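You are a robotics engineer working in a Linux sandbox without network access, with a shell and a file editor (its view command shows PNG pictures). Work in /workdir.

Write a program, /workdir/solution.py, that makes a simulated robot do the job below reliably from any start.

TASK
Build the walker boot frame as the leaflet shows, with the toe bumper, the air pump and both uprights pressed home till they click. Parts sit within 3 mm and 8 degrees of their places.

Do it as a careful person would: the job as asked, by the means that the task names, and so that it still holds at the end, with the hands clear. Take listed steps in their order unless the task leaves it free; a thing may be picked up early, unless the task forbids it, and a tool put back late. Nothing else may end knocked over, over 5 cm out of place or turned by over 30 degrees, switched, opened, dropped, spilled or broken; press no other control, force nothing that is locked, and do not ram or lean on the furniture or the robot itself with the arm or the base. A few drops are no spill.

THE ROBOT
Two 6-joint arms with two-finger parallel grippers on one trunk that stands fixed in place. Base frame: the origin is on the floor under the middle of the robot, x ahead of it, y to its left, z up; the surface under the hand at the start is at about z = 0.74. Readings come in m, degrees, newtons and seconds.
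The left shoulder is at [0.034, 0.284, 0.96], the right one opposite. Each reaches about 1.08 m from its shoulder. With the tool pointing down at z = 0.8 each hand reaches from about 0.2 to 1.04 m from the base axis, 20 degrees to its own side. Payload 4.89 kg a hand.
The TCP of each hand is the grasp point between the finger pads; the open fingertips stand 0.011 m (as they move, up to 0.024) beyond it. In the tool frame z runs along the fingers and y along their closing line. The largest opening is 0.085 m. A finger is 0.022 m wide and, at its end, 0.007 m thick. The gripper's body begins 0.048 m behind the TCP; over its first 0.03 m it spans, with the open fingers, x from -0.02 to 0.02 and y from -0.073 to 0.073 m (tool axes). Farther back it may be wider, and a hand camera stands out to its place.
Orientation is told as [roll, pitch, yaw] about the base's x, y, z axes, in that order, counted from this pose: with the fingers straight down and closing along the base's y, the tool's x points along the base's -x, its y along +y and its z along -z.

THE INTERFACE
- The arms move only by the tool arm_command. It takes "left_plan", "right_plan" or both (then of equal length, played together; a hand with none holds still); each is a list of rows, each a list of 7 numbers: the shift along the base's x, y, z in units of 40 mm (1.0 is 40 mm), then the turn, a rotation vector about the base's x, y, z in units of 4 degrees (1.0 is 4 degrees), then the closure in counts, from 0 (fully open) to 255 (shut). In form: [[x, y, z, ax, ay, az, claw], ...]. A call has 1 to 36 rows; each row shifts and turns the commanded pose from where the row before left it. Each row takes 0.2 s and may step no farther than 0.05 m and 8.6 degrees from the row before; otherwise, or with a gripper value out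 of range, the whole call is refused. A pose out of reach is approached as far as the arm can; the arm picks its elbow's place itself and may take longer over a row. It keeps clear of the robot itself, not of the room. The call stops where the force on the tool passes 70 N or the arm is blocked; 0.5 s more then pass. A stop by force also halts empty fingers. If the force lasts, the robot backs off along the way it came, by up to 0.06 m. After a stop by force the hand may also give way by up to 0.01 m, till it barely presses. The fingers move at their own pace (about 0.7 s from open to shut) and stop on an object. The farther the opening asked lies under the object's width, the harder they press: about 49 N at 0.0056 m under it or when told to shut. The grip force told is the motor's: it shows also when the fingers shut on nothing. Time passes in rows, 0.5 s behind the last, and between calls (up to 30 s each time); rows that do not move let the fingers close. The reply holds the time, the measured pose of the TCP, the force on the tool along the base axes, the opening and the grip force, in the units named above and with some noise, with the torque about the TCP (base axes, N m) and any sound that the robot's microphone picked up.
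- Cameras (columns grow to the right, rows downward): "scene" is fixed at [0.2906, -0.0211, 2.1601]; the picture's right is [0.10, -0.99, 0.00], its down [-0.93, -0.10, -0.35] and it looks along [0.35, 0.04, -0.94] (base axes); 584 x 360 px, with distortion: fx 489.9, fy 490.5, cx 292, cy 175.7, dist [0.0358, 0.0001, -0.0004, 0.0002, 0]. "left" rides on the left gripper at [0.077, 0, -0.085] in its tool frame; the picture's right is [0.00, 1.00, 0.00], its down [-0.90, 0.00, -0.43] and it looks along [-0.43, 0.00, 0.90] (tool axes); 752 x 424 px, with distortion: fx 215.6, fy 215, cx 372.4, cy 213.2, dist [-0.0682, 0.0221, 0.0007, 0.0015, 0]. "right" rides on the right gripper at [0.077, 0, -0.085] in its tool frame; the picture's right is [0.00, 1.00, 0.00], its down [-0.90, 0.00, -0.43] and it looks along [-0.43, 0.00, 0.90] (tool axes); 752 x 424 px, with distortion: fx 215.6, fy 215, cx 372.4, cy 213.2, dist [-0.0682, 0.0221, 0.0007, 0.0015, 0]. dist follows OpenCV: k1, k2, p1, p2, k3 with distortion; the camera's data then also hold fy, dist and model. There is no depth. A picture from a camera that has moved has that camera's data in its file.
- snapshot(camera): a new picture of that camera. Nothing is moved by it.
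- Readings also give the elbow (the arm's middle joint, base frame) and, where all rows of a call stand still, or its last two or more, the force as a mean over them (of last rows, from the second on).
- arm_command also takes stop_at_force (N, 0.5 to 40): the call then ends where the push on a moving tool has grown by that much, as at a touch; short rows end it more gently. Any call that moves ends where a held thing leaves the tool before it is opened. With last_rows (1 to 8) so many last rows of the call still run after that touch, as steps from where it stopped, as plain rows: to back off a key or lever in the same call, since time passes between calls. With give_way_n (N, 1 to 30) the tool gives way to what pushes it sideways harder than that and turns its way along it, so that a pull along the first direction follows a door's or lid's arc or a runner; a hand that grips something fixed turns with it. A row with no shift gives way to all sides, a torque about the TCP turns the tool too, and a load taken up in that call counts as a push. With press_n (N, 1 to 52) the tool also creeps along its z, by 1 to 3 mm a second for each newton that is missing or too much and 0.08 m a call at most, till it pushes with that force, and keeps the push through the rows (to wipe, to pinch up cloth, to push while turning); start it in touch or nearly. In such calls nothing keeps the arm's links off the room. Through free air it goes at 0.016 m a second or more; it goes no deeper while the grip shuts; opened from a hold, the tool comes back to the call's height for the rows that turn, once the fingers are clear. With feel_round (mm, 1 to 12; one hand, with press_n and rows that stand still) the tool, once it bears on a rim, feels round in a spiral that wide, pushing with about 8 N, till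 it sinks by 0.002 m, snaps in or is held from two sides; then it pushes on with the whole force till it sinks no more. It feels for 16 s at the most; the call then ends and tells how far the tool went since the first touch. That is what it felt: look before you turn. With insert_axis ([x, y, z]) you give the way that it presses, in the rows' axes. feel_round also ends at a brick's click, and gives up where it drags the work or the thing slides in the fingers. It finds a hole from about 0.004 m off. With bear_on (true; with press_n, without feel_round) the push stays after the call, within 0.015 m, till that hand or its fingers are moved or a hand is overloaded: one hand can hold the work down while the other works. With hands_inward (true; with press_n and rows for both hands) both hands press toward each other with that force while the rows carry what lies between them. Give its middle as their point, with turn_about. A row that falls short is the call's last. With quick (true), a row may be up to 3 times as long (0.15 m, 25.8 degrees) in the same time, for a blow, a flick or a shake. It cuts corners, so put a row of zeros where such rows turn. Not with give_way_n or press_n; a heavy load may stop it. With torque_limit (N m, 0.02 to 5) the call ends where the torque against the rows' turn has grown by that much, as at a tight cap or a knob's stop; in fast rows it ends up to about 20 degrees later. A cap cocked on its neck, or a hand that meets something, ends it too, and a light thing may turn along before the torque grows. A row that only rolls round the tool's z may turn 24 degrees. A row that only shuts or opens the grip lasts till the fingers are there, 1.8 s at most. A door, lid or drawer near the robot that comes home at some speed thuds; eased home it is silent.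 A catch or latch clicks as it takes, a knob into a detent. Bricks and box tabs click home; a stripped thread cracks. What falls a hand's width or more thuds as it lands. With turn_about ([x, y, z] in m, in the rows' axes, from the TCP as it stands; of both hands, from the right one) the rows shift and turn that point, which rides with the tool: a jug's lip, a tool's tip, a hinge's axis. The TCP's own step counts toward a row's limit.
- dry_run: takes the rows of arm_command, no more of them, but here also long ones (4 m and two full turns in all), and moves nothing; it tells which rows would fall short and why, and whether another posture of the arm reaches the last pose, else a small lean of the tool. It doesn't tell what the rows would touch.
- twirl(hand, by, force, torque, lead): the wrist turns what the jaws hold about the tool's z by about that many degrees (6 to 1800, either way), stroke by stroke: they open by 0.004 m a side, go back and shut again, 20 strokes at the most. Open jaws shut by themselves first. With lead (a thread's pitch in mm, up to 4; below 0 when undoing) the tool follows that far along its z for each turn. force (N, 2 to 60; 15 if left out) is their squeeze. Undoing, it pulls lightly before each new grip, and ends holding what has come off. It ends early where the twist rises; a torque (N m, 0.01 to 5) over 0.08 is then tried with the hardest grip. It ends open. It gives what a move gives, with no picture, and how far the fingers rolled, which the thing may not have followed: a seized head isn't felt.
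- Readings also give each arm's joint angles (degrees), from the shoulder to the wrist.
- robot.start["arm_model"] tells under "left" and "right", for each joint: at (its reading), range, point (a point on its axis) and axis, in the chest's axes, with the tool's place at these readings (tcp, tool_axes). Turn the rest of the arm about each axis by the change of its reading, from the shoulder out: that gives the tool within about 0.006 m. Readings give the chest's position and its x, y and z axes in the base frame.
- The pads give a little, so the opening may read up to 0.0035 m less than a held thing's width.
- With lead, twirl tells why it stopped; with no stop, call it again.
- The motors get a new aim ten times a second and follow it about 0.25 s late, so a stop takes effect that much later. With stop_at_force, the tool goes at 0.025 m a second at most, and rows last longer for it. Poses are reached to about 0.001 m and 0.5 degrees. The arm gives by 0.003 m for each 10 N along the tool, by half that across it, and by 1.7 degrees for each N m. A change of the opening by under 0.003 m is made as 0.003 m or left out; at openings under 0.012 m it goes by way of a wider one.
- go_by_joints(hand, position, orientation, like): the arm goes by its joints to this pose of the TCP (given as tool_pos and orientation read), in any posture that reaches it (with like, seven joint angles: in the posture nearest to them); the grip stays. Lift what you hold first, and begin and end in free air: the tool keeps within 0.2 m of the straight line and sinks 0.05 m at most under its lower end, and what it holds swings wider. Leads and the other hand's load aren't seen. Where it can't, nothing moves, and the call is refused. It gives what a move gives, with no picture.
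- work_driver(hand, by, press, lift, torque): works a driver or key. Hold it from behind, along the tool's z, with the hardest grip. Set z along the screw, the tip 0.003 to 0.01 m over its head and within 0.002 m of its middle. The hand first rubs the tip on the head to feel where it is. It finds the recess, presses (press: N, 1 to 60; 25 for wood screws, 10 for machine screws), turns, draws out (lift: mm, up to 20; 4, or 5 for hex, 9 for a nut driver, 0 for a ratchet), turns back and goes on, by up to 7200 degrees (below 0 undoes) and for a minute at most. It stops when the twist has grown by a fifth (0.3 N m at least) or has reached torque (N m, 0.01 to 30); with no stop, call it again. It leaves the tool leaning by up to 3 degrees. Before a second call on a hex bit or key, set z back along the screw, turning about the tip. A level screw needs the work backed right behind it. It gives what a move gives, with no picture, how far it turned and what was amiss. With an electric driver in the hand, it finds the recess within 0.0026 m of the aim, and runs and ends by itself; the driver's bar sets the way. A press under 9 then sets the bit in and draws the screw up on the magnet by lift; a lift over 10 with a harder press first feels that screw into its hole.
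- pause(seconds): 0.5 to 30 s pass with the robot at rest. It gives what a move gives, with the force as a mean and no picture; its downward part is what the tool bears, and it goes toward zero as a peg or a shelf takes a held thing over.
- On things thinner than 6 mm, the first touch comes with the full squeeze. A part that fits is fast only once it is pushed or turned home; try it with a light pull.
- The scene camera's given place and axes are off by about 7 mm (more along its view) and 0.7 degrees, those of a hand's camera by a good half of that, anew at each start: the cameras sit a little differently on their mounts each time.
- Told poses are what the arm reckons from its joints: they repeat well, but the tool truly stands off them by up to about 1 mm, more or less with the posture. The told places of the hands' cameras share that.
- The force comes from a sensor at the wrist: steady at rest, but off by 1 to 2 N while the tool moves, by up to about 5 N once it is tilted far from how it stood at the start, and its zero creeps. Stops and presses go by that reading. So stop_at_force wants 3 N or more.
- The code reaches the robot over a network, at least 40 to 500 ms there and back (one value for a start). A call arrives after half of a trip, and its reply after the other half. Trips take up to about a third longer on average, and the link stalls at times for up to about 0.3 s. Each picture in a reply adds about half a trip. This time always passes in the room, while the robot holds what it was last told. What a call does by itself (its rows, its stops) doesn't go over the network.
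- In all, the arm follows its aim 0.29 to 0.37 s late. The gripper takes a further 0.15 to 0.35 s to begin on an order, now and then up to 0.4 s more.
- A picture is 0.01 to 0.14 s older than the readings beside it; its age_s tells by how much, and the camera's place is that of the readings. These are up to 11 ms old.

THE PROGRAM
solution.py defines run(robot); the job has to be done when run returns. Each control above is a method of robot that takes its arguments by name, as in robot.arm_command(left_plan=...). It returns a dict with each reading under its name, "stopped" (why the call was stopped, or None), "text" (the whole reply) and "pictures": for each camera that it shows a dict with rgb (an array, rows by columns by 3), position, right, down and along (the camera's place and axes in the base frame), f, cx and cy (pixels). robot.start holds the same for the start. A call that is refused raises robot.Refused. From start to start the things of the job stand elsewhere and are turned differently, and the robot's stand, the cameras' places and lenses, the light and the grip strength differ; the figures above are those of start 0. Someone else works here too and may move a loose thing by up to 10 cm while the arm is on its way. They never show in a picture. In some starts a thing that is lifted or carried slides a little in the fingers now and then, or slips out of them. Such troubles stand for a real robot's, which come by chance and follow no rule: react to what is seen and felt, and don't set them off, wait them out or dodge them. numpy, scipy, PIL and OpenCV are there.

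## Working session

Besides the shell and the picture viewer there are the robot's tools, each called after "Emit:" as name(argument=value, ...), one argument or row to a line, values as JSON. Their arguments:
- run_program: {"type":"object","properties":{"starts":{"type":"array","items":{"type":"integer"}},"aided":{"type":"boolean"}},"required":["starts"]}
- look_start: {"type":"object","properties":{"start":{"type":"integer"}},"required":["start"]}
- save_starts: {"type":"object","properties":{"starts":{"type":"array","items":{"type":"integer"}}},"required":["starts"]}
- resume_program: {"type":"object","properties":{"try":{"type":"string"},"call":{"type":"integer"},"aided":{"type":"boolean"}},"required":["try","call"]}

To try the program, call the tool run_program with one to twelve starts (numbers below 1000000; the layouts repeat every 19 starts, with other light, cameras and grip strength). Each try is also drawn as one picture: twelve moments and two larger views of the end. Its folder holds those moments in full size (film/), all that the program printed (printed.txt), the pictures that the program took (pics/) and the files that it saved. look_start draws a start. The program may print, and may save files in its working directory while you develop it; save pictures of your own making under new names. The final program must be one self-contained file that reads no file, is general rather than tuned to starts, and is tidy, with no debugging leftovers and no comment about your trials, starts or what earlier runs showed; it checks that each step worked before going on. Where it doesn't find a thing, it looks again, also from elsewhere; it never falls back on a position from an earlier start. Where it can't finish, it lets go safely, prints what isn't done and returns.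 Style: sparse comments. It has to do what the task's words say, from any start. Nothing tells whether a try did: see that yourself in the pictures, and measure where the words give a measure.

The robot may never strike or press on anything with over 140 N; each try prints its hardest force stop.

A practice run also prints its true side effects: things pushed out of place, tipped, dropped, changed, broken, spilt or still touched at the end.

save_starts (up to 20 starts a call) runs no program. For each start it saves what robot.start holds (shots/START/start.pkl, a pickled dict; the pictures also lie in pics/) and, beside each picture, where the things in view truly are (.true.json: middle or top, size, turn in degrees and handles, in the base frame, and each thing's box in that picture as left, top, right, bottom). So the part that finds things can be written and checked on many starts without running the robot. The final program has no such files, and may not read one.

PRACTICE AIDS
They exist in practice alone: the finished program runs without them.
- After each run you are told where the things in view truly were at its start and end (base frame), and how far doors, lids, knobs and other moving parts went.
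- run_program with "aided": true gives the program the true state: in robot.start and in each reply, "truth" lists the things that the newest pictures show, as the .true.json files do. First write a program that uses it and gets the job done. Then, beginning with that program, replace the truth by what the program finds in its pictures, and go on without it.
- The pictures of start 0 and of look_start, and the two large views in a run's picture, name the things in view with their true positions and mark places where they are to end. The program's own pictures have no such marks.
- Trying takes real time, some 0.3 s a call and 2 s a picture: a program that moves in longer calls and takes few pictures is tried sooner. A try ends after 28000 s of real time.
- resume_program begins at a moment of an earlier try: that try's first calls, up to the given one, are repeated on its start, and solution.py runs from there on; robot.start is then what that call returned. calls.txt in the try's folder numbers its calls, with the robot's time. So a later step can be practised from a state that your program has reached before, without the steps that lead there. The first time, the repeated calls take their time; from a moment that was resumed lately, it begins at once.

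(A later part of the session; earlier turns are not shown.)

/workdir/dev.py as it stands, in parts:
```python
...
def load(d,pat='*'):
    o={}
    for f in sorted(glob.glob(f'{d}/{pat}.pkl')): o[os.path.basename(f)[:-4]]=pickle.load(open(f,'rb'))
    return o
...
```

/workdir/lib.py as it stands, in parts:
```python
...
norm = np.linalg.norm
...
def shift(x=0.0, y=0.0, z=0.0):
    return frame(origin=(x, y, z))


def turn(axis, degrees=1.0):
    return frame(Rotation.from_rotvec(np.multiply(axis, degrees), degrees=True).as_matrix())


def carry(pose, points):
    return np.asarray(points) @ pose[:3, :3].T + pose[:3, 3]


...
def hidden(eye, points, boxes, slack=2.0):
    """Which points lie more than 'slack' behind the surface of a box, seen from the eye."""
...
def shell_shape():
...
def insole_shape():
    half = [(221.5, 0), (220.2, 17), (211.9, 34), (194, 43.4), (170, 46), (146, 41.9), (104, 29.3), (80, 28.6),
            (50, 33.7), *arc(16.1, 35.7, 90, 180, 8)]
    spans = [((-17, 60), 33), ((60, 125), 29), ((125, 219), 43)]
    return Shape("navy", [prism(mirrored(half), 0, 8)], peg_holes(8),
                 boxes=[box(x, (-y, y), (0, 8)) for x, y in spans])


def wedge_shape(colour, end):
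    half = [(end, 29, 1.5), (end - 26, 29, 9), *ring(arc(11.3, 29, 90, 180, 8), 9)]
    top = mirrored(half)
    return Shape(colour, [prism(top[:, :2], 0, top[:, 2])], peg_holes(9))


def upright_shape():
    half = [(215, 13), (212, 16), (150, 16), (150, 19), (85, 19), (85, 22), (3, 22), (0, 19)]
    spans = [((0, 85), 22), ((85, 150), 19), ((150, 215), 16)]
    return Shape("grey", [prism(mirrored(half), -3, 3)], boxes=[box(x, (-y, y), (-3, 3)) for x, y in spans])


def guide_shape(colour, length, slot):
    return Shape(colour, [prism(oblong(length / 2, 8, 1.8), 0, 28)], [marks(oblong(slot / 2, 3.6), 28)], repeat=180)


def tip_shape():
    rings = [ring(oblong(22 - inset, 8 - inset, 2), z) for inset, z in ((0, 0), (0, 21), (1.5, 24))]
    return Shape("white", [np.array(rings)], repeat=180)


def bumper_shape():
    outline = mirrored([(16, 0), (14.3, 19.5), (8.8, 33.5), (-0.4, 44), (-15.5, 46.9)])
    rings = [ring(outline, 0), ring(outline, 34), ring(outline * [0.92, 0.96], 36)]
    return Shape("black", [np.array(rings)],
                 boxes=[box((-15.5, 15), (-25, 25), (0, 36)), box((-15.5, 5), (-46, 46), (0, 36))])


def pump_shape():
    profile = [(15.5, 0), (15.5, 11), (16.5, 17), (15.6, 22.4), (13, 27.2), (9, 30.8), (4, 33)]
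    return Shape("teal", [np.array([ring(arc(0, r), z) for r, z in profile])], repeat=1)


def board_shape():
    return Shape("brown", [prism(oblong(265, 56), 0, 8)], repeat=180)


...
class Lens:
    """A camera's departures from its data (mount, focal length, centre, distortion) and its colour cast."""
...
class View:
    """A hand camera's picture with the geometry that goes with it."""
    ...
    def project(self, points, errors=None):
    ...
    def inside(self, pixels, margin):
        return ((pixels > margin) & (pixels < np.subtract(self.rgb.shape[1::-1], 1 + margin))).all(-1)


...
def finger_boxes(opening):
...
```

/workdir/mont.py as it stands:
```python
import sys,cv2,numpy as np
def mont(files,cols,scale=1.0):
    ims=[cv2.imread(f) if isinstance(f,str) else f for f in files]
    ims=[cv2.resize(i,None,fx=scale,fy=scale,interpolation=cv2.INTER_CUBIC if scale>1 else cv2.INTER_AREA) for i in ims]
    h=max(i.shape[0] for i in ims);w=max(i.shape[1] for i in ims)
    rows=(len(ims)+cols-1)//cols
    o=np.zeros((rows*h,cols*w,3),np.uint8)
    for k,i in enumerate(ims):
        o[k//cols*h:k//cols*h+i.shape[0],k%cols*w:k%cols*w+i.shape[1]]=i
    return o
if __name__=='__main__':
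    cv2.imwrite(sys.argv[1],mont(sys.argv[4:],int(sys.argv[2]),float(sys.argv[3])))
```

Emit:
run_program(
  starts=[22,108,126,37,204,55,309,413],
  aided=true,
)

```text
start 22: the program ran to its end; ended at 119 s after 70 calls; force stops 0; side effects: none; picture: runs/008_start22/film.png
truly, at the start (base frame, m): boot shell middle [0.914, 0.088, 0.787], turned -96.0 degrees; foam insole middle [0.719, -0.113, 0.762], turned -93.0 degrees; green heel wedge middle [0.807, 0.406, 0.744], turned -105.0 degrees; yellow heel wedge middle [0.935, 0.415, 0.744], turned -93.0 degrees; red heel wedge middle [0.705, 0.398, 0.744], turned -109.0 degrees; wide strap guide middle [0.67, -0.322, 0.754], turned -103.0 degrees; narrow strap guide middle [0.83, -0.207, 0.754], turned -83.0 degrees; upright tip middle [0.894, -0.317, 0.752], turned -81.0 degrees; wide strap guide middle [0.754, -0.313, 0.754], turned -102.0 degrees; narrow strap guide middle [0.833, -0.298, 0.754], turned -59.0 degrees; upright tip middle [0.88, -0.394, 0.752], turned -122.0 degrees; toe bumper middle [0.913, -0.164, 0.758], turned -60.0 degrees; air pump middle [1.084, 0.242, 0.757], turned -104.0 degrees; boot upright middle [0.698, 0.169, 0.761], turned -3.0 degrees; boot upright middle [0.774, 0.164, 0.761], turned -3.0 degrees; boot parts board middle [0.727, 0.019, 0.749], turned -93.0 degrees
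truly, at the end (base frame, m): boot shell middle [0.914, 0.088, 0.787], turned -96.0 degrees; foam insole middle [0.719, -0.113, 0.762], turned -93.0 degrees; green heel wedge middle [0.807, 0.406, 0.744], turned -105.0 degrees; yellow heel wedge middle [0.935, 0.415, 0.744], turned -93.0 degrees; red heel wedge middle [0.705, 0.398, 0.744], turned -109.0 degrees; wide strap guide middle [0.67, -0.322, 0.754], turned -103.0 degrees; narrow strap guide middle [0.83, -0.207, 0.754], turned -83.0 degrees; upright tip middle [0.894, -0.317, 0.752], turned -81.0 degrees; wide strap guide middle [0.754, -0.313, 0.754], turned -102.0 degrees; narrow strap guide middle [0.833, -0.298, 0.754], turned -59.0 degrees; upright tip middle [0.88, -0.394, 0.752], turned -122.0 degrees; toe bumper middle [0.913, -0.164, 0.758], turned -60.0 degrees; air pump middle [1.084, 0.242, 0.757], turned -104.0 degrees; boot upright middle [0.698, 0.169, 0.761], turned -3.0 degrees; boot upright middle [0.774, 0.164, 0.761], turned -3.0 degrees

start 108: the program ran to its end; ended at 102 s after 68 calls; force stops 0; side effects: none; picture: runs/008_start108/film.png
truly, at the start (base frame, m): boot shell middle [0.871, 0.034, 0.787], turned -92.0 degrees; foam insole middle [0.706, -0.09, 0.762], turned -91.0 degrees; green heel wedge middle [0.799, 0.454, 0.744], turned -104.0 degrees; yellow heel wedge middle [1.021, 0.315, 0.744], turned -66.0 degrees; red heel wedge middle [0.686, 0.412, 0.744], turned -112.0 degrees; wide strap guide middle [0.706, -0.293, 0.754], turned -94.0 degrees; narrow strap guide middle [0.831, -0.299, 0.754], turned -88.0 degrees; upright tip middle [0.94, -0.265, 0.752], turned -90.0 degrees; wide strap guide middle [0.749, -0.329, 0.754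], turned -85.0 degrees; narrow strap guide middle [0.891, -0.262, 0.754], turned -112.0 degrees; upright tip middle [0.934, -0.343, 0.752], turned -108.0 degrees; toe bumper middle [0.869, -0.177, 0.758], turned -94.0 degrees; air pump middle [1.015, 0.161, 0.757], turned -93.0 degrees; boot upright middle [0.674, 0.191, 0.761], turned -1.0 degrees; boot upright middle [0.75, 0.19, 0.761], turned -1.0 degrees; boot parts board middle [0.709, 0.043, 0.749], turned -91.0 degrees
truly, at the end (base frame, m): boot shell middle [0.871, 0.034, 0.787], turned -92.0 degrees; foam insole middle [0.706, -0.09, 0.762], turned -91.0 degrees; green heel wedge middle [0.799, 0.454, 0.744], turned -104.0 degrees; yellow heel wedge middle [1.021, 0.315, 0.744], turned -66.0 degrees; red heel wedge middle [0.686, 0.412, 0.744], turned -112.0 degrees; wide strap guide middle [0.706, -0.293, 0.754], turned -94.0 degrees; narrow strap guide middle [0.831, -0.299, 0.754], turned -88.0 degrees; upright tip middle [0.94, -0.265, 0.752], turned -90.0 degrees; wide strap guide middle [0.749, -0.329, 0.754], turned -85.0 degrees; narrow strap guide middle [0.891, -0.262, 0.754], turned -112.0 degrees; upright tip middle [0.934, -0.343, 0.752], turned -108.0 degrees; toe bumper middle [0.869, -0.177, 0.758], turned -94.0 degrees; air pump middle [1.015, 0.161, 0.757], turned -93.0 degrees; boot upright middle [0.674, 0.191, 0.761], turned -1.0 degrees; boot upright middle [0.75, 0.19, 0.761], turned -1.0 degrees

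start 126: the program ran to its end; ended at 123 s after 70 calls; force stops 0; side effects: none; picture: runs/008_start126/film.png
truly, at the start (base frame, m): boot shell middle [0.937, 0.058, 0.787], turned -95.0 degrees; foam insole middle [0.719, -0.097, 0.762], turned -90.0 degrees; green heel wedge middle [0.788, 0.461, 0.744], turned -98.0 degrees; yellow heel wedge middle [0.896, 0.475, 0.744], turned -87.0 degrees; red heel wedge middle [0.682, 0.438, 0.744], turned -71.0 degrees; wide strap guide middle [0.706, -0.288, 0.754], turned -105.0 degrees; narrow strap guide middle [0.813, -0.238, 0.754], turned -97.0 degrees; upright tip middle [0.998, -0.167, 0.752], turned -115.0 degrees; wide strap guide middle [0.767, -0.292, 0.754], turned -86.0 degrees; narrow strap guide middle [0.863, -0.285, 0.754], turned -98.0 degrees; upright tip middle [0.962, -0.34, 0.752], turned -83.0 degrees; toe bumper middle [0.845, -0.147, 0.758], turned -87.0 degrees; air pump middle [0.905, 0.326, 0.757], turned -96.0 degrees; boot upright middle [0.683, 0.184, 0.761], turned 0.0 degrees; boot upright middle [0.759, 0.184, 0.761], turned 0.0 degrees; boot parts board middle [0.72, 0.036, 0.749], turned -90.0 degrees
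truly, at the end (base frame, m): boot shell middle [0.937, 0.058, 0.787], turned -95.0 degrees; foam insole middle [0.719, -0.097, 0.762], turned -90.0 degrees; green heel wedge middle [0.788, 0.461, 0.744], turned -98.0 degrees; yellow heel wedge middle [0.896, 0.475, 0.744], turned -87.0 degrees; red heel wedge middle [0.682, 0.438, 0.744], turned -71.0 degrees; wide strap guide middle [0.706, -0.288, 0.754], turned -105.0 degrees; narrow strap guide middle [0.813, -0.238, 0.754], turned -97.0 degrees; upright tip middle [0.998, -0.167, 0.752], turned -115.0 degrees; wide strap guide middle [0.767, -0.292, 0.754], turned -86.0 degrees; narrow strap guide middle [0.863, -0.285, 0.754], turned -98.0 degrees; upright tip middle [0.962, -0.34, 0.752], turned -83.0 degrees; toe bumper middle [0.845, -0.147, 0.758], turned -87.0 degrees; air pump middle [0.905, 0.326, 0.757], turned -96.0 degrees; boot upright middle [0.683, 0.184, 0.761], turned 0.0 degrees; boot upright middle [0.759, 0.184, 0.761], turned 0.0 degrees

start 37: the program ran to its end; ended at 130 s after 70 calls; force stops 0; side effects: none; picture: runs/008_start37/film.png
truly, at the start (base frame, m): boot shell middle [0.863, 0.067, 0.787], turned -89.0 degrees; foam insole middle [0.705, -0.075, 0.762], turned -89.0 degrees; green heel wedge middle [0.82, 0.439, 0.744], turned -90.0 degrees; yellow heel wedge middle [0.936, 0.333, 0.744], turned -58.0 degrees; red heel wedge middle [0.711, 0.42, 0.744], turned -70.0 degrees; wide strap guide middle [0.695, -0.318, 0.754], turned -96.0 degrees; narrow strap guide middle [0.82, -0.346, 0.754], turned -100.0 degrees; upright tip middle [0.933, -0.273, 0.752], turned -65.0 degrees; wide strap guide middle [0.773, -0.327, 0.754], turned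 -85.0 degrees; narrow strap guide middle [0.885, -0.342, 0.754], turned -100.0 degrees; upright tip middle [0.943, -0.394, 0.752], turned -109.0 degrees; toe bumper middle [0.839, -0.219, 0.758], turned -120.0 degrees; air pump middle [1.036, 0.307, 0.757], turned -60.0 degrees; boot upright middle [0.662, 0.205, 0.761], turned 1.0 degrees; boot upright middle [0.738, 0.206, 0.761], turned 1.0 degrees; boot parts board middle [0.702, 0.058, 0.749], turned -89.0 degrees
truly, at the end (base frame, m): boot shell middle [0.863, 0.067, 0.787], turned -89.0 degrees; foam insole middle [0.705, -0.075, 0.762], turned -89.0 degrees; green heel wedge middle [0.82, 0.439, 0.744], turned -90.0 degrees; yellow heel wedge middle [0.936, 0.333, 0.744], turned -58.0 degrees; red heel wedge middle [0.711, 0.42, 0.744], turned -70.0 degrees; wide strap guide middle [0.695, -0.318, 0.754], turned -96.0 degrees; narrow strap guide middle [0.82, -0.346, 0.754], turned -100.0 degrees; upright tip middle [0.933, -0.273, 0.752], turned -65.0 degrees; wide strap guide middle [0.773, -0.327, 0.754], turned -85.0 degrees; narrow strap guide middle [0.885, -0.342, 0.754], turned -100.0 degrees; upright tip middle [0.943, -0.394, 0.752], turned -109.0 degrees; toe bumper middle [0.839, -0.219, 0.758], turned -120.0 degrees; air pump middle [1.036, 0.307, 0.757], turned -60.0 degrees; boot upright middle [0.662, 0.205, 0.761], turned 1.0 degrees; boot upright middle [0.738, 0.206, 0.761], turned 1.0 degrees

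start 204: the program ran to its end; ended at 116 s after 72 calls; force stops 0; side effects: none; picture: runs/008_start204/film.png
truly, at the start (base frame, m): boot shell middle [0.932, 0.047, 0.787], turned -82.0 degrees; foam insole middle [0.72, -0.071, 0.762], turned -86.0 degrees; green heel wedge middle [0.787, 0.434, 0.744], turned -80.0 degrees; yellow heel wedge middle [0.928, 0.328, 0.744], turned -78.0 degrees; red heel wedge middle [0.692, 0.463, 0.744], turned -87.0 degrees; wide strap guide middle [0.695, -0.348, 0.754], turned -99.0 degrees; narrow strap guide middle [0.791, -0.275, 0.754], turned -85.0 degrees; upright tip middle [0.851, -0.311, 0.752], turned -89.0 degrees; wide strap guide middle [0.748, -0.268, 0.754], turned -90.0 degrees; narrow strap guide middle [0.983, -0.345, 0.754], turned -100.0 degrees; upright tip middle [0.952, -0.266, 0.752], turned -125.0 degrees; toe bumper middle [0.904, -0.174, 0.758], turned -82.0 degrees; air pump middle [0.839, 0.29, 0.757], turned -103.0 degrees; boot upright middle [0.664, 0.206, 0.761], turned 4.0 degrees; boot upright middle [0.74, 0.211, 0.761], turned 4.0 degrees; boot parts board middle [0.711, 0.061, 0.749], turned -86.0 degrees
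truly, at the end (base frame, m): boot shell middle [0.932, 0.047, 0.787], turned -82.0 degrees; foam insole middle [0.72, -0.071, 0.762], turned -86.0 degrees; green heel wedge middle [0.787, 0.434, 0.744], turned -80.0 degrees; yellow heel wedge middle [0.928, 0.328, 0.744], turned -78.0 degrees; red heel wedge middle [0.692, 0.463, 0.744], turned -87.0 degrees; wide strap guide middle [0.695, -0.348, 0.754], turned -99.0 degrees; narrow strap guide middle [0.791, -0.275, 0.754], turned -85.0 degrees; upright tip middle [0.851, -0.311, 0.752], turned -89.0 degrees; wide strap guide middle [0.748, -0.268, 0.754], turned -90.0 degrees; narrow strap guide middle [0.983, -0.345, 0.754], turned -100.0 degrees; upright tip middle [0.952, -0.266, 0.752], turned -125.0 degrees; toe bumper middle [0.904, -0.174, 0.758], turned -82.0 degrees; air pump middle [0.839, 0.29, 0.757], turned -103.0 degrees; boot upright middle [0.664, 0.206, 0.761], turned 4.0 degrees; boot upright middle [0.74, 0.211, 0.761], turned 4.0 degrees

start 55: the program ran to its end; ended at 144 s after 72 calls; force stops 0; side effects: none; picture: runs/008_start55/film.png
truly, at the start (base frame, m): boot shell middle [0.925, 0.034, 0.787], turned -94.0 degrees; foam insole middle [0.729, -0.084, 0.762], turned -86.0 degrees; green heel wedge middle [0.784, 0.439, 0.744], turned -96.0 degrees; yellow heel wedge middle [0.937, 0.461, 0.744], turned -125.0 degrees; red heel wedge middle [0.688, 0.436, 0.744], turned -104.0 degrees; wide strap guide middle [0.715, -0.351, 0.754], turned -86.0 degrees; narrow strap guide middle [0.827, -0.258, 0.754], turned -104.0 degrees; upright tip middle [1.017, -0.269, 0.752], turned -75.0 degrees; wide strap guide middle [0.756, -0.347, 0.754],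 turned -79.0 degrees; narrow strap guide middle [0.88, -0.315, 0.754], turned -102.0 degrees; upright tip middle [0.974, -0.363, 0.752], turned -101.0 degrees; toe bumper middle [0.925, -0.177, 0.758], turned -98.0 degrees; air pump middle [0.862, 0.296, 0.757], turned -78.0 degrees; boot upright middle [0.671, 0.193, 0.761], turned 4.0 degrees; boot upright middle [0.747, 0.198, 0.761], turned 4.0 degrees; boot parts board middle [0.72, 0.048, 0.749], turned -86.0 degrees
truly, at the end (base frame, m): boot shell middle [0.925, 0.034, 0.787], turned -94.0 degrees; foam insole middle [0.729, -0.084, 0.762], turned -86.0 degrees; green heel wedge middle [0.784, 0.439, 0.744], turned -96.0 degrees; yellow heel wedge middle [0.937, 0.461, 0.744], turned -125.0 degrees; red heel wedge middle [0.688, 0.436, 0.744], turned -104.0 degrees; wide strap guide middle [0.715, -0.351, 0.754], turned -86.0 degrees; narrow strap guide middle [0.827, -0.258, 0.754], turned -104.0 degrees; upright tip middle [1.017, -0.269, 0.752], turned -75.0 degrees; wide strap guide middle [0.756, -0.347, 0.754], turned -79.0 degrees; narrow strap guide middle [0.88, -0.315, 0.754], turned -102.0 degrees; upright tip middle [0.974, -0.363, 0.752], turned -101.0 degrees; toe bumper middle [0.925, -0.177, 0.758], turned -98.0 degrees; air pump middle [0.862, 0.296, 0.757], turned -78.0 degrees; boot upright middle [0.671, 0.193, 0.761], turned 4.0 degrees; boot upright middle [0.747, 0.198, 0.761], turned 4.0 degrees

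start 309: the program ran to its end; ended at 137 s after 72 calls; force stops 0; side effects: none; picture: runs/008_start309/film.png
truly, at the start (base frame, m): boot shell middle [0.939, 0.053, 0.787], turned -100.0 degrees; foam insole middle [0.706, -0.113, 0.762], turned -92.0 degrees; green heel wedge middle [0.803, 0.413, 0.744], turned -111.0 degrees; yellow heel wedge middle [0.966, 0.407, 0.744], turned -86.0 degrees; red heel wedge middle [0.689, 0.422, 0.744], turned -95.0 degrees; wide strap guide middle [0.677, -0.304, 0.754], turned -88.0 degrees; narrow strap guide middle [0.831, -0.298, 0.754], turned -101.0 degrees; upright tip middle [1.013, -0.281, 0.752], turned -84.0 degrees; wide strap guide middle [0.758, -0.31, 0.754], turned -89.0 degrees; narrow strap guide middle [0.889, -0.275, 0.754], turned -66.0 degrees; upright tip middle [0.958, -0.372, 0.752], turned -74.0 degrees; toe bumper middle [0.897, -0.185, 0.758], turned -75.0 degrees; air pump middle [0.932, 0.296, 0.757], turned -64.0 degrees; boot upright middle [0.677, 0.169, 0.761], turned -2.0 degrees; boot upright middle [0.753, 0.166, 0.761], turned -2.0 degrees; boot parts board middle [0.71, 0.02, 0.749], turned -92.0 degrees
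truly, at the end (base frame, m): boot shell middle [0.939, 0.053, 0.787], turned -100.0 degrees; foam insole middle [0.706, -0.113, 0.762], turned -92.0 degrees; green heel wedge middle [0.803, 0.413, 0.744], turned -111.0 degrees; yellow heel wedge middle [0.966, 0.407, 0.744], turned -86.0 degrees; red heel wedge middle [0.689, 0.422, 0.744], turned -95.0 degrees; wide strap guide middle [0.677, -0.304, 0.754], turned -88.0 degrees; narrow strap guide middle [0.831, -0.298, 0.754], turned -101.0 degrees; upright tip middle [1.013, -0.281, 0.752], turned -84.0 degrees; wide strap guide middle [0.758, -0.31, 0.754], turned -89.0 degrees; narrow strap guide middle [0.889, -0.275, 0.754], turned -66.0 degrees; upright tip middle [0.958, -0.372, 0.752], turned -74.0 degrees; toe bumper middle [0.897, -0.185, 0.758], turned -75.0 degrees; air pump middle [0.932, 0.296, 0.757], turned -64.0 degrees; boot upright middle [0.677, 0.169, 0.761], turned -2.0 degrees; boot upright middle [0.753, 0.166, 0.761], turned -2.0 degrees

start 413: the program ran to its end; ended at 114 s after 72 calls; force stops 0; side effects: none; picture: runs/008_start413/film.png
truly, at the start (base frame, m): boot shell middle [0.932, 0.047, 0.787], turned -82.0 degrees; foam insole middle [0.72, -0.071, 0.762], turned -86.0 degrees; green heel wedge middle [0.787, 0.434, 0.744], turned -80.0 degrees; yellow heel wedge middle [0.928, 0.328, 0.744], turned -78.0 degrees; red heel wedge middle [0.692, 0.463, 0.744], turned -87.0 degrees; wide strap guide middle [0.695, -0.348, 0.754], turned -99.0 degrees; narrow strap guide middle [0.791, -0.275, 0.754], turned -85.0 degrees; upright tip middle [0.851, -0.311, 0.752], turned -89.0 degrees; wide strap guide middle [0.748, -0.268, 0.754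], turned -90.0 degrees; narrow strap guide middle [0.983, -0.345, 0.754], turned -100.0 degrees; upright tip middle [0.952, -0.266, 0.752], turned -125.0 degrees; toe bumper middle [0.904, -0.174, 0.758], turned -82.0 degrees; air pump middle [0.839, 0.29, 0.757], turned -103.0 degrees; boot upright middle [0.664, 0.206, 0.761], turned 4.0 degrees; boot upright middle [0.74, 0.211, 0.761], turned 4.0 degrees; boot parts board middle [0.711, 0.061, 0.749], turned -86.0 degrees
truly, at the end (base frame, m): boot shell middle [0.932, 0.047, 0.787], turned -82.0 degrees; foam insole middle [0.72, -0.071, 0.762], turned -86.0 degrees; green heel wedge middle [0.787, 0.434, 0.744], turned -80.0 degrees; yellow heel wedge middle [0.928, 0.328, 0.744], turned -78.0 degrees; red heel wedge middle [0.692, 0.463, 0.744], turned -87.0 degrees; wide strap guide middle [0.695, -0.348, 0.754], turned -99.0 degrees; narrow strap guide middle [0.791, -0.275, 0.754], turned -85.0 degrees; upright tip middle [0.851, -0.311, 0.752], turned -89.0 degrees; wide strap guide middle [0.748, -0.268, 0.754], turned -90.0 degrees; narrow strap guide middle [0.983, -0.345, 0.754], turned -100.0 degrees; upright tip middle [0.952, -0.266, 0.752], turned -125.0 degrees; toe bumper middle [0.904, -0.174, 0.758], turned -82.0 degrees; air pump middle [0.839, 0.29, 0.757], turned -103.0 degrees; boot upright middle [0.664, 0.206, 0.761], turned 4.0 degrees; boot upright middle [0.74, 0.211, 0.761], turned 4.0 degrees
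```

```bash
cd /workdir && cat > dl.py <<'E'
import pickle,glob,numpy as np,cv2,time
from lib import *
from mont import mont
SH=dict(shell=shell_shape(),insole=insole_shape(),green=wedge_shape('green',119.1),yellow=wedge_shape('yellow',92.2),red=wedge_shape('red',66.1),upright=upright_shape(),wide=guide_shape('black',75,39.2),narrow=guide_shape('blue',69,33.2),tip=tip_shape(),bumper=bumper_shape(),pump=pump_shape(),board=board_shape())
def kind(n):
    for k in('shell','insole','green','yellow','red','tip','upright','wide','narrow','bumper','pump','board'):
        if k in n: return k
def tpose(t):
    k=kind(t['name']);c=np.array(t['centre'])*1000;s=SH[k]
    if k=='upright': return shift(*c)@turn(Z,t['yaw']+90)@shift(-107.5)
    return shift(c[0],c[1],758 if k=='insole' else 740)@turn(Z,t['yaw'])@shift(-s.middle[0]*(k in('insole','green','yellow','red')))
def survey(d):
    D=pickle.load(open(d+'/survey.pkl','rb'));L={h:Lens() for h in('left','right')};V=[]
    for e in D['log']:
        v=View(e['pic'],L[e['h']],finger_boxes(e['opening']));v.h=e['h'];v.tag=e['tag'];V.append(v)
    return V,[(kind(t['name']),tpose(t)) for t in D['truth'] if kind(t['name'])],D['truth']
RUNS=sorted(f[:-11] for f in glob.glob('runs/*/survey.pkl'))
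def bgr(v): return v.picture['rgb'][:,:,::-1].copy()
E
python - <<'E'
from dl import *
o=[]
for d in RUNS:
    V,T,raw=survey(d);print(d,[(t['name'][-7:],t['centre'],t['size'],t['yaw'],t['tilt']) for t in raw if not kind(t['name'])])
    S=[v for v in V if v.tag=='survey']
    o+=[bgr(S[i])[::-1,::-1] for i in(1,3,5)]
cv2.imwrite('v/a.png',mont(o,3,.6))
E
```

```text
runs/007_start2 [(' carton', [1.19, 0.545, 0.8], [0.19, 0.14, 0.12], -92.0, 0), ('leaflet', [1.138, -0.286, 0.873], [0.42, 0.193, 0.265], -91.0, 0)]
runs/008_start108 [(' carton', [1.19, 0.545, 0.8], [0.19, 0.14, 0.12], -92.0, 0), ('leaflet', [1.087, -0.154, 0.873], [0.42, 0.193, 0.265], -97.0, 0)]
runs/008_start126 [(' carton', [1.19, 0.545, 0.8], [0.19, 0.14, 0.12], -92.0, 0), ('leaflet', [1.145, -0.261, 0.873], [0.42, 0.193, 0.265], -92.0, 0)]
runs/008_start204 [('leaflet', [1.162, -0.21, 0.873], [0.42, 0.193, 0.265], -86.0, 0)]
runs/008_start22 [(' carton', [1.19, 0.545, 0.8], [0.19, 0.14, 0.12], -92.0, 0), ('leaflet', [1.136, -0.303, 0.873], [0.42, 0.193, 0.265], -91.0, 0)]
runs/008_start309 [(' carton', [1.19, 0.545, 0.8], [0.19, 0.14, 0.12], -92.0, 0), ('leaflet', [1.179, -0.294, 0.873], [0.42, 0.193, 0.265], -89.0, 0)]
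runs/008_start37 [(' carton', [1.19, 0.545, 0.8], [0.19, 0.14, 0.12], -92.0, 0), ('leaflet', [1.096, -0.278, 0.873], [0.42, 0.193, 0.265], -91.0, 0)]
runs/008_start413 [('leaflet', [1.162, -0.21, 0.873], [0.42, 0.193, 0.265], -86.0, 0)]
runs/008_start55 [(' carton', [1.19, 0.545, 0.8], [0.19, 0.14, 0.12], -92.0, 0), ('leaflet', [1.172, -0.293, 0.873], [0.42, 0.193, 0.265], -89.0, 0)]
```

View /workdir/v/a.png

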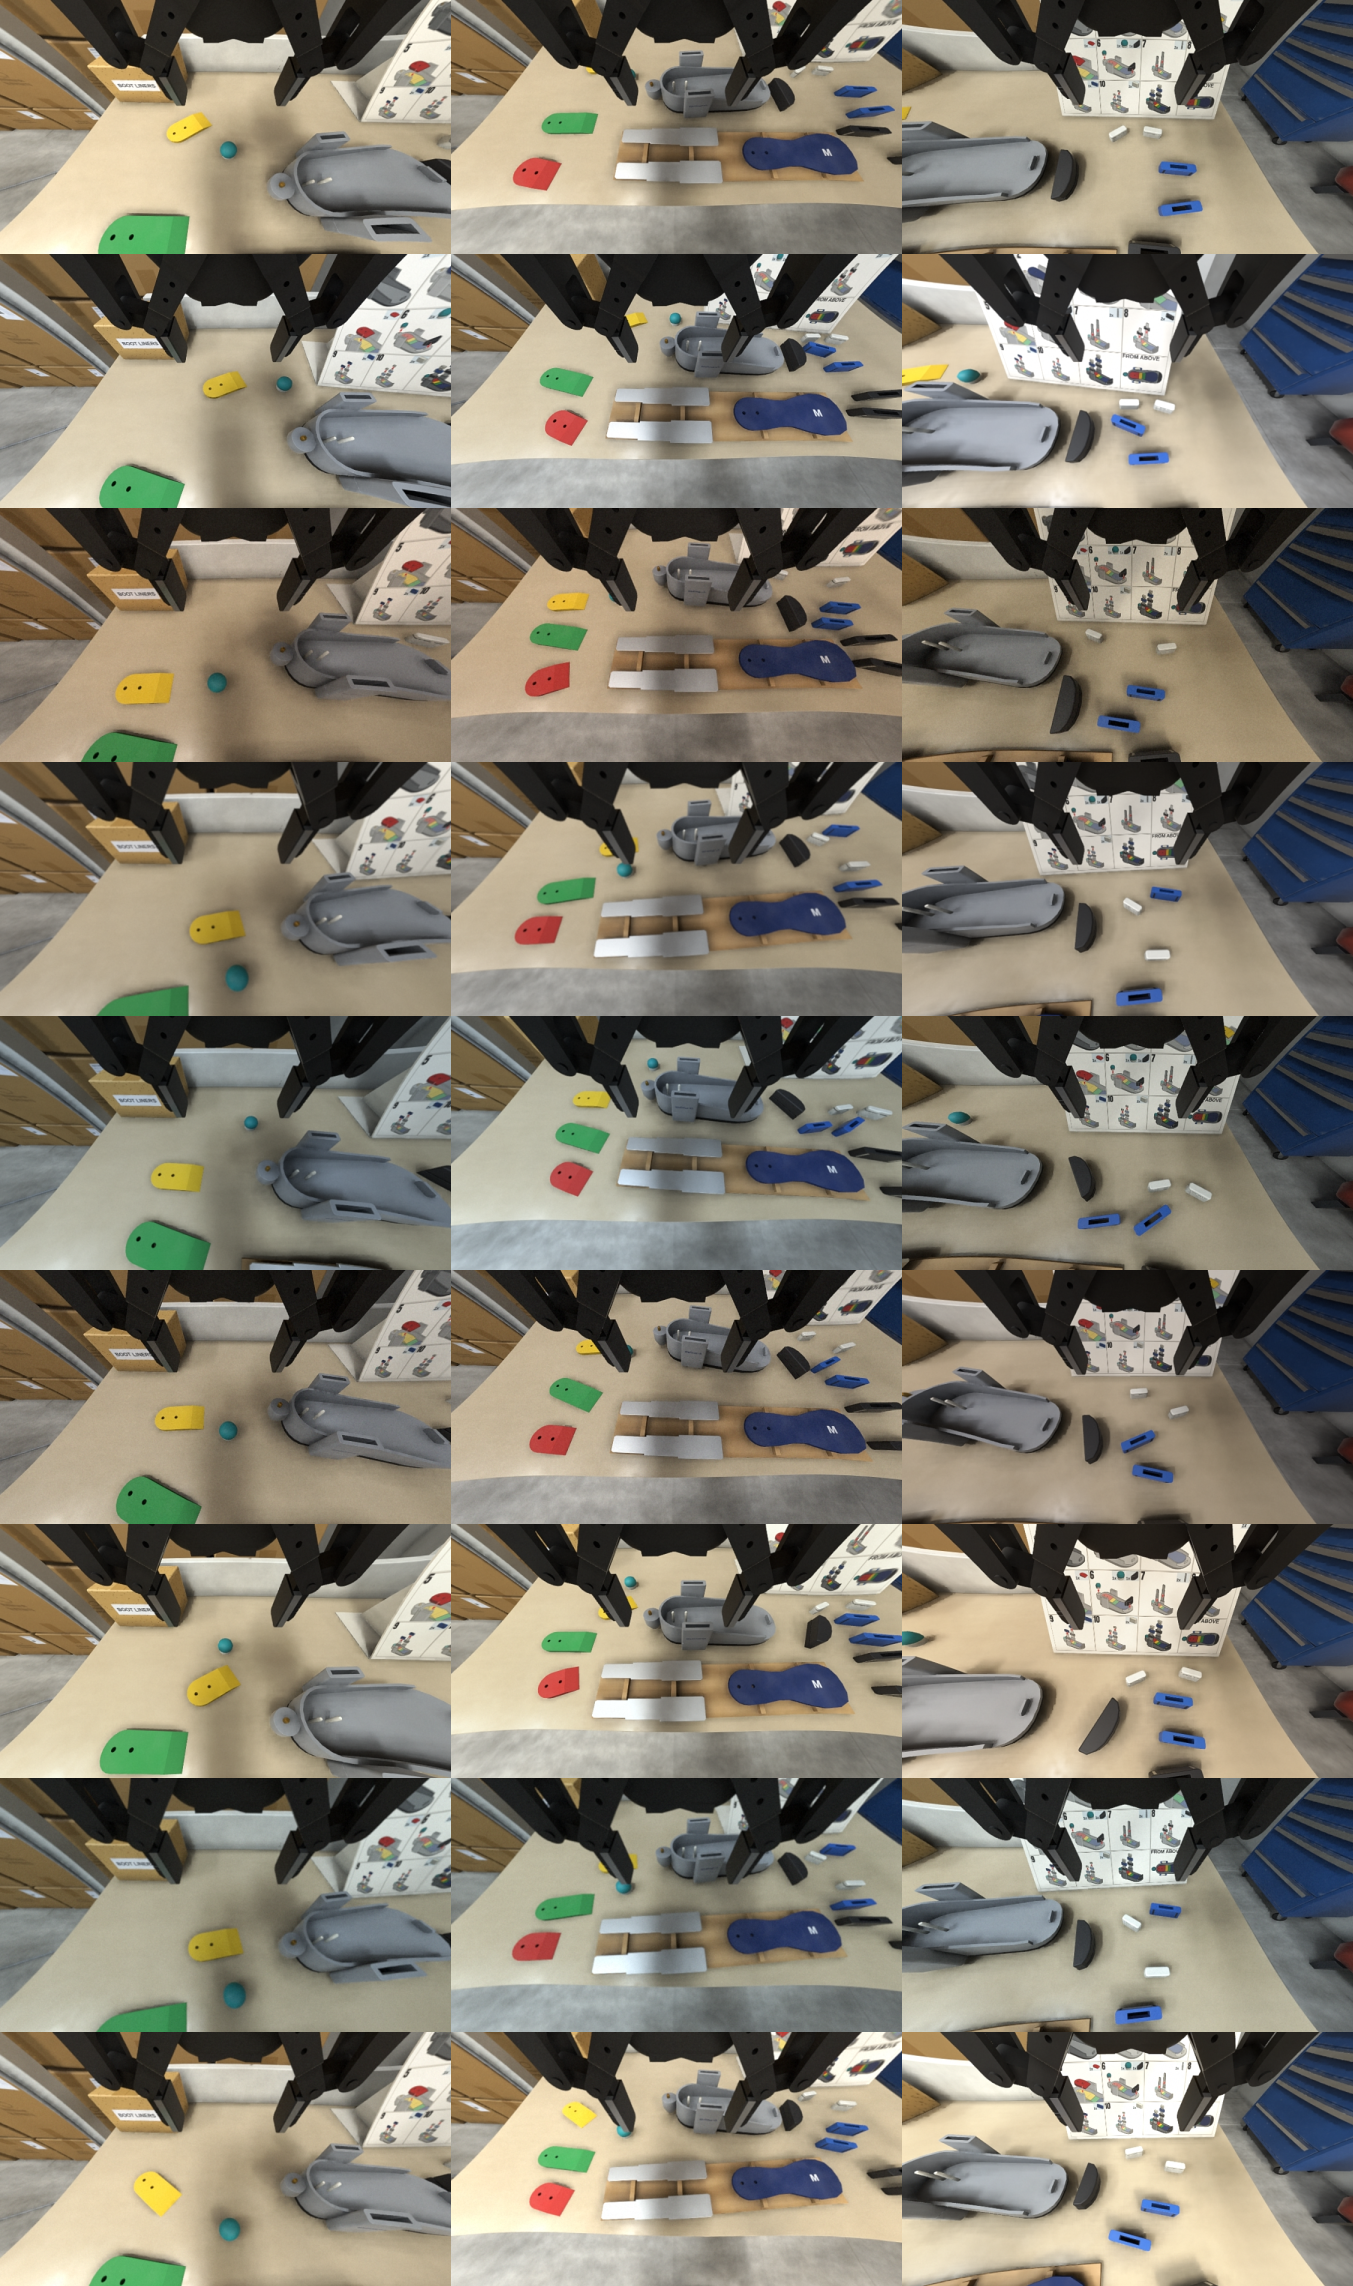

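```bash
cd /workdir && cat > c1.py <<'E'
from dl import *
G=np.stack(np.meshgrid(np.arange(630,1100,10.),np.arange(-480,560,10.),[740.]),-1).reshape(-1,3)
def feat(rgb):
    l=np.log(rgb+8);return np.stack([l[...,0]-l[...,1],l[...,2]-l[...,1],l.mean(-1)],-1)
out={}
for d in RUNS:
    V,T,raw=survey(d);ws=[]
    for v in V:
        F=feat(cv2.GaussianBlur(v.rgb,(0,0),.8));uv=v.project(G);ok=v.inside(uv,2)&~hidden(v.eye,G,v.fingers);u=uv[ok].astype(int);w=np.median(F[u[:,1],u[:,0]],0);ws.append((v.h,w))
        allm=np.zeros(F.shape[:2],np.uint8)
        for k,P in T:
            m=np.zeros(F.shape[:2],np.uint8);Q=carry(P,SH[k].points);p=v.project(Q)
            if np.linalg.norm(Q.mean(0)-v.eye)>400 or not v.inside(p,3).all() or hidden(v.eye,Q,v.fingers).any(): continue
            for s in SH[k].solids: cv2.fillPoly(m,[cv2.convexHull(v.project(carry(P,s.reshape(-1,3))).astype(np.int32))],1)
            if k=='board':
                for k2,P2 in T:
                    if k2 in('insole','upright'): cv2.fillPoly(m,[cv2.convexHull(v.project(carry(P2,SH[k2].points)).astype(np.int32))],0)
            m=cv2.erode(m,np.ones((9,9)))
            if m.sum()>5: out.setdefault(k,[]).append(np.percentile(F[m>0]-w,[20,50,80],axis=0))
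        out.setdefault('table',[]).append(np.percentile(F[u[:,1],u[:,0]]-w,[25,50,75],axis=0))
    print(d[5:],[(h,np.mean([w for a,w in ws if a==h],0).round(2),np.std([w for a,w in ws if a==h],0).round(3)) for h in('left','right')])
for k,a in out.items():
    a=np.array(a);print(k.ljust(8),len(a),*[f'{n} {np.percentile(a[:,0,i],10):.2f} [{np.percentile(a[:,1,i],5):.2f} {np.median(a[:,1,i]):.2f} {np.percentile(a[:,1,i],95):.2f}] {np.percentile(a[:,2,i],90):.2f} |' for i,n in enumerate('rbl')])
E
python c1.py | sed 's/array//g'
```

```text
007_start2 [('left', ([ 0.08, -0.17,  5.  ], dtype=float32), ([0.012, 0.021, 0.096], dtype=float32)), ('right', ([ 0.07, -0.17,  5.06], dtype=float32), ([0.011, 0.013, 0.066], dtype=float32))]
008_start108 [('left', ([ 0.04, -0.1 ,  5.03], dtype=float32), ([0.024, 0.048, 0.089], dtype=float32)), ('right', ([ 0.05, -0.09,  5.16], dtype=float32), ([0.02 , 0.041, 0.081], dtype=float32))]
008_start126 [('left', ([ 0.13, -0.2 ,  4.81], dtype=float32), ([0.012, 0.033, 0.096], dtype=float32)), ('right', ([ 0.1 , -0.21,  4.87], dtype=float32), ([0.01 , 0.026, 0.096], dtype=float32))]
008_start204 [('left', ([ 0.07, -0.15,  4.87], dtype=float32), ([0.016, 0.036, 0.095], dtype=float32)), ('right', ([ 0.07, -0.14,  5.05], dtype=float32), ([0.016, 0.033, 0.067], dtype=float32))]
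008_start22 [('left', ([-0.  , -0.09,  4.85], dtype=float32), ([0.014, 0.03 , 0.098], dtype=float32)), ('right', ([ 0.05, -0.15,  4.98], dtype=float32), ([0.004, 0.007, 0.055], dtype=float32))]
008_start309 [('left', ([ 0.08, -0.15,  4.92], dtype=float32), ([0.016, 0.036, 0.072], dtype=float32)), ('right', ([ 0.09, -0.15,  5.  ], dtype=float32), ([0.01 , 0.025, 0.047], dtype=float32))]
008_start37 [('left', ([ 0.07, -0.17,  5.  ], dtype=float32), ([0.014, 0.023, 0.09 ], dtype=float32)), ('right', ([ 0.1 , -0.18,  5.15], dtype=float32), ([0.013, 0.024, 0.057], dtype=float32))]
008_start413 [('left', ([ 0.01, -0.12,  4.88], dtype=float32), ([0.017, 0.035, 0.112], dtype=float32)), ('right', ([ 0.01, -0.12,  5.08], dtype=float32), ([0.015, 0.031, 0.068], dtype=float32))]
008_start55 [('left', ([ 0.07, -0.16,  5.04], dtype=float32), ([0.014, 0.031, 0.094], dtype=float32)), ('right', ([ 0.06, -0.16,  5.17], dtype=float32), ([0.018, 0.036, 0.08 ], dtype=float32))]
green    34 r -0.85 [-0.82 -0.81 -0.78] -0.73 | b -0.40 [-0.39 -0.37 -0.35] -0.33 | l -0.71 [-0.64 -0.48 -0.27] -0.24 |
red      29 r 0.83 [0.87 0.89 0.91] 0.95 | b 0.08 [0.09 0.10 0.11] 0.12 | l -0.82 [-0.71 -0.58 -0.32] -0.32 |
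upright  72 r -0.10 [-0.09 -0.08 -0.02] -0.01 | b 0.03 [0.07 0.16 0.17] 0.18 | l -0.37 [-0.23 -0.03 0.46] 0.52 |
table    292 r -0.08 [0.00 0.00 0.00] 0.02 | b -0.06 [0.00 0.00 0.00] 0.16 | l -0.43 [-0.00 0.00 0.00] 0.22 |
yellow   32 r 0.05 [0.05 0.09 0.11] 0.11 | b -1.03 [-1.00 -0.95 -0.91] -0.86 | l -0.34 [-0.26 -0.08 0.04] 0.05 |
pump     39 r -1.02 [-0.96 -0.90 -0.86] -0.64 | b 0.09 [0.12 0.19 0.20] 0.20 | l -0.87 [-0.72 -0.42 -0.28] -0.11 |
shell    13 r -0.11 [-0.10 -0.09 -0.06] -0.05 | b 0.10 [0.11 0.18 0.19] 0.20 | l -0.78 [-0.45 -0.34 -0.23] -0.13 |
bumper   98 r -0.07 [-0.07 -0.05 -0.00] 0.01 | b 0.03 [0.06 0.15 0.17] 0.18 | l -1.40 [-1.27 -1.04 -0.90] -0.84 |
insole   63 r -0.27 [-0.24 -0.23 -0.22] -0.20 | b 0.57 [0.61 0.62 0.63] 0.66 | l -1.15 [-1.09 -0.80 -0.73] -0.67 |
board    15 r 0.10 [0.11 0.12 0.14] 0.15 | b -0.19 [-0.17 -0.15 -0.13] -0.11 | l -0.48 [-0.27 -0.25 -0.16] -0.08 |
wide     165 r -0.08 [-0.07 -0.04 -0.00] 0.02 | b 0.01 [0.04 0.14 0.17] 0.18 | l -1.93 [-1.56 -1.14 -0.88] -0.57 |
narrow   175 r -0.64 [-0.58 -0.51 -0.38] -0.25 | b 0.52 [0.62 0.70 0.73] 0.77 | l -1.41 [-0.92 -0.59 -0.35] -0.30 |
tip      144 r -0.08 [-0.08 -0.07 -0.05] -0.04 | b 0.07 [0.08 0.11 0.13] 0.13 | l -0.24 [-0.07 0.23 0.38] 0.42 |
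```

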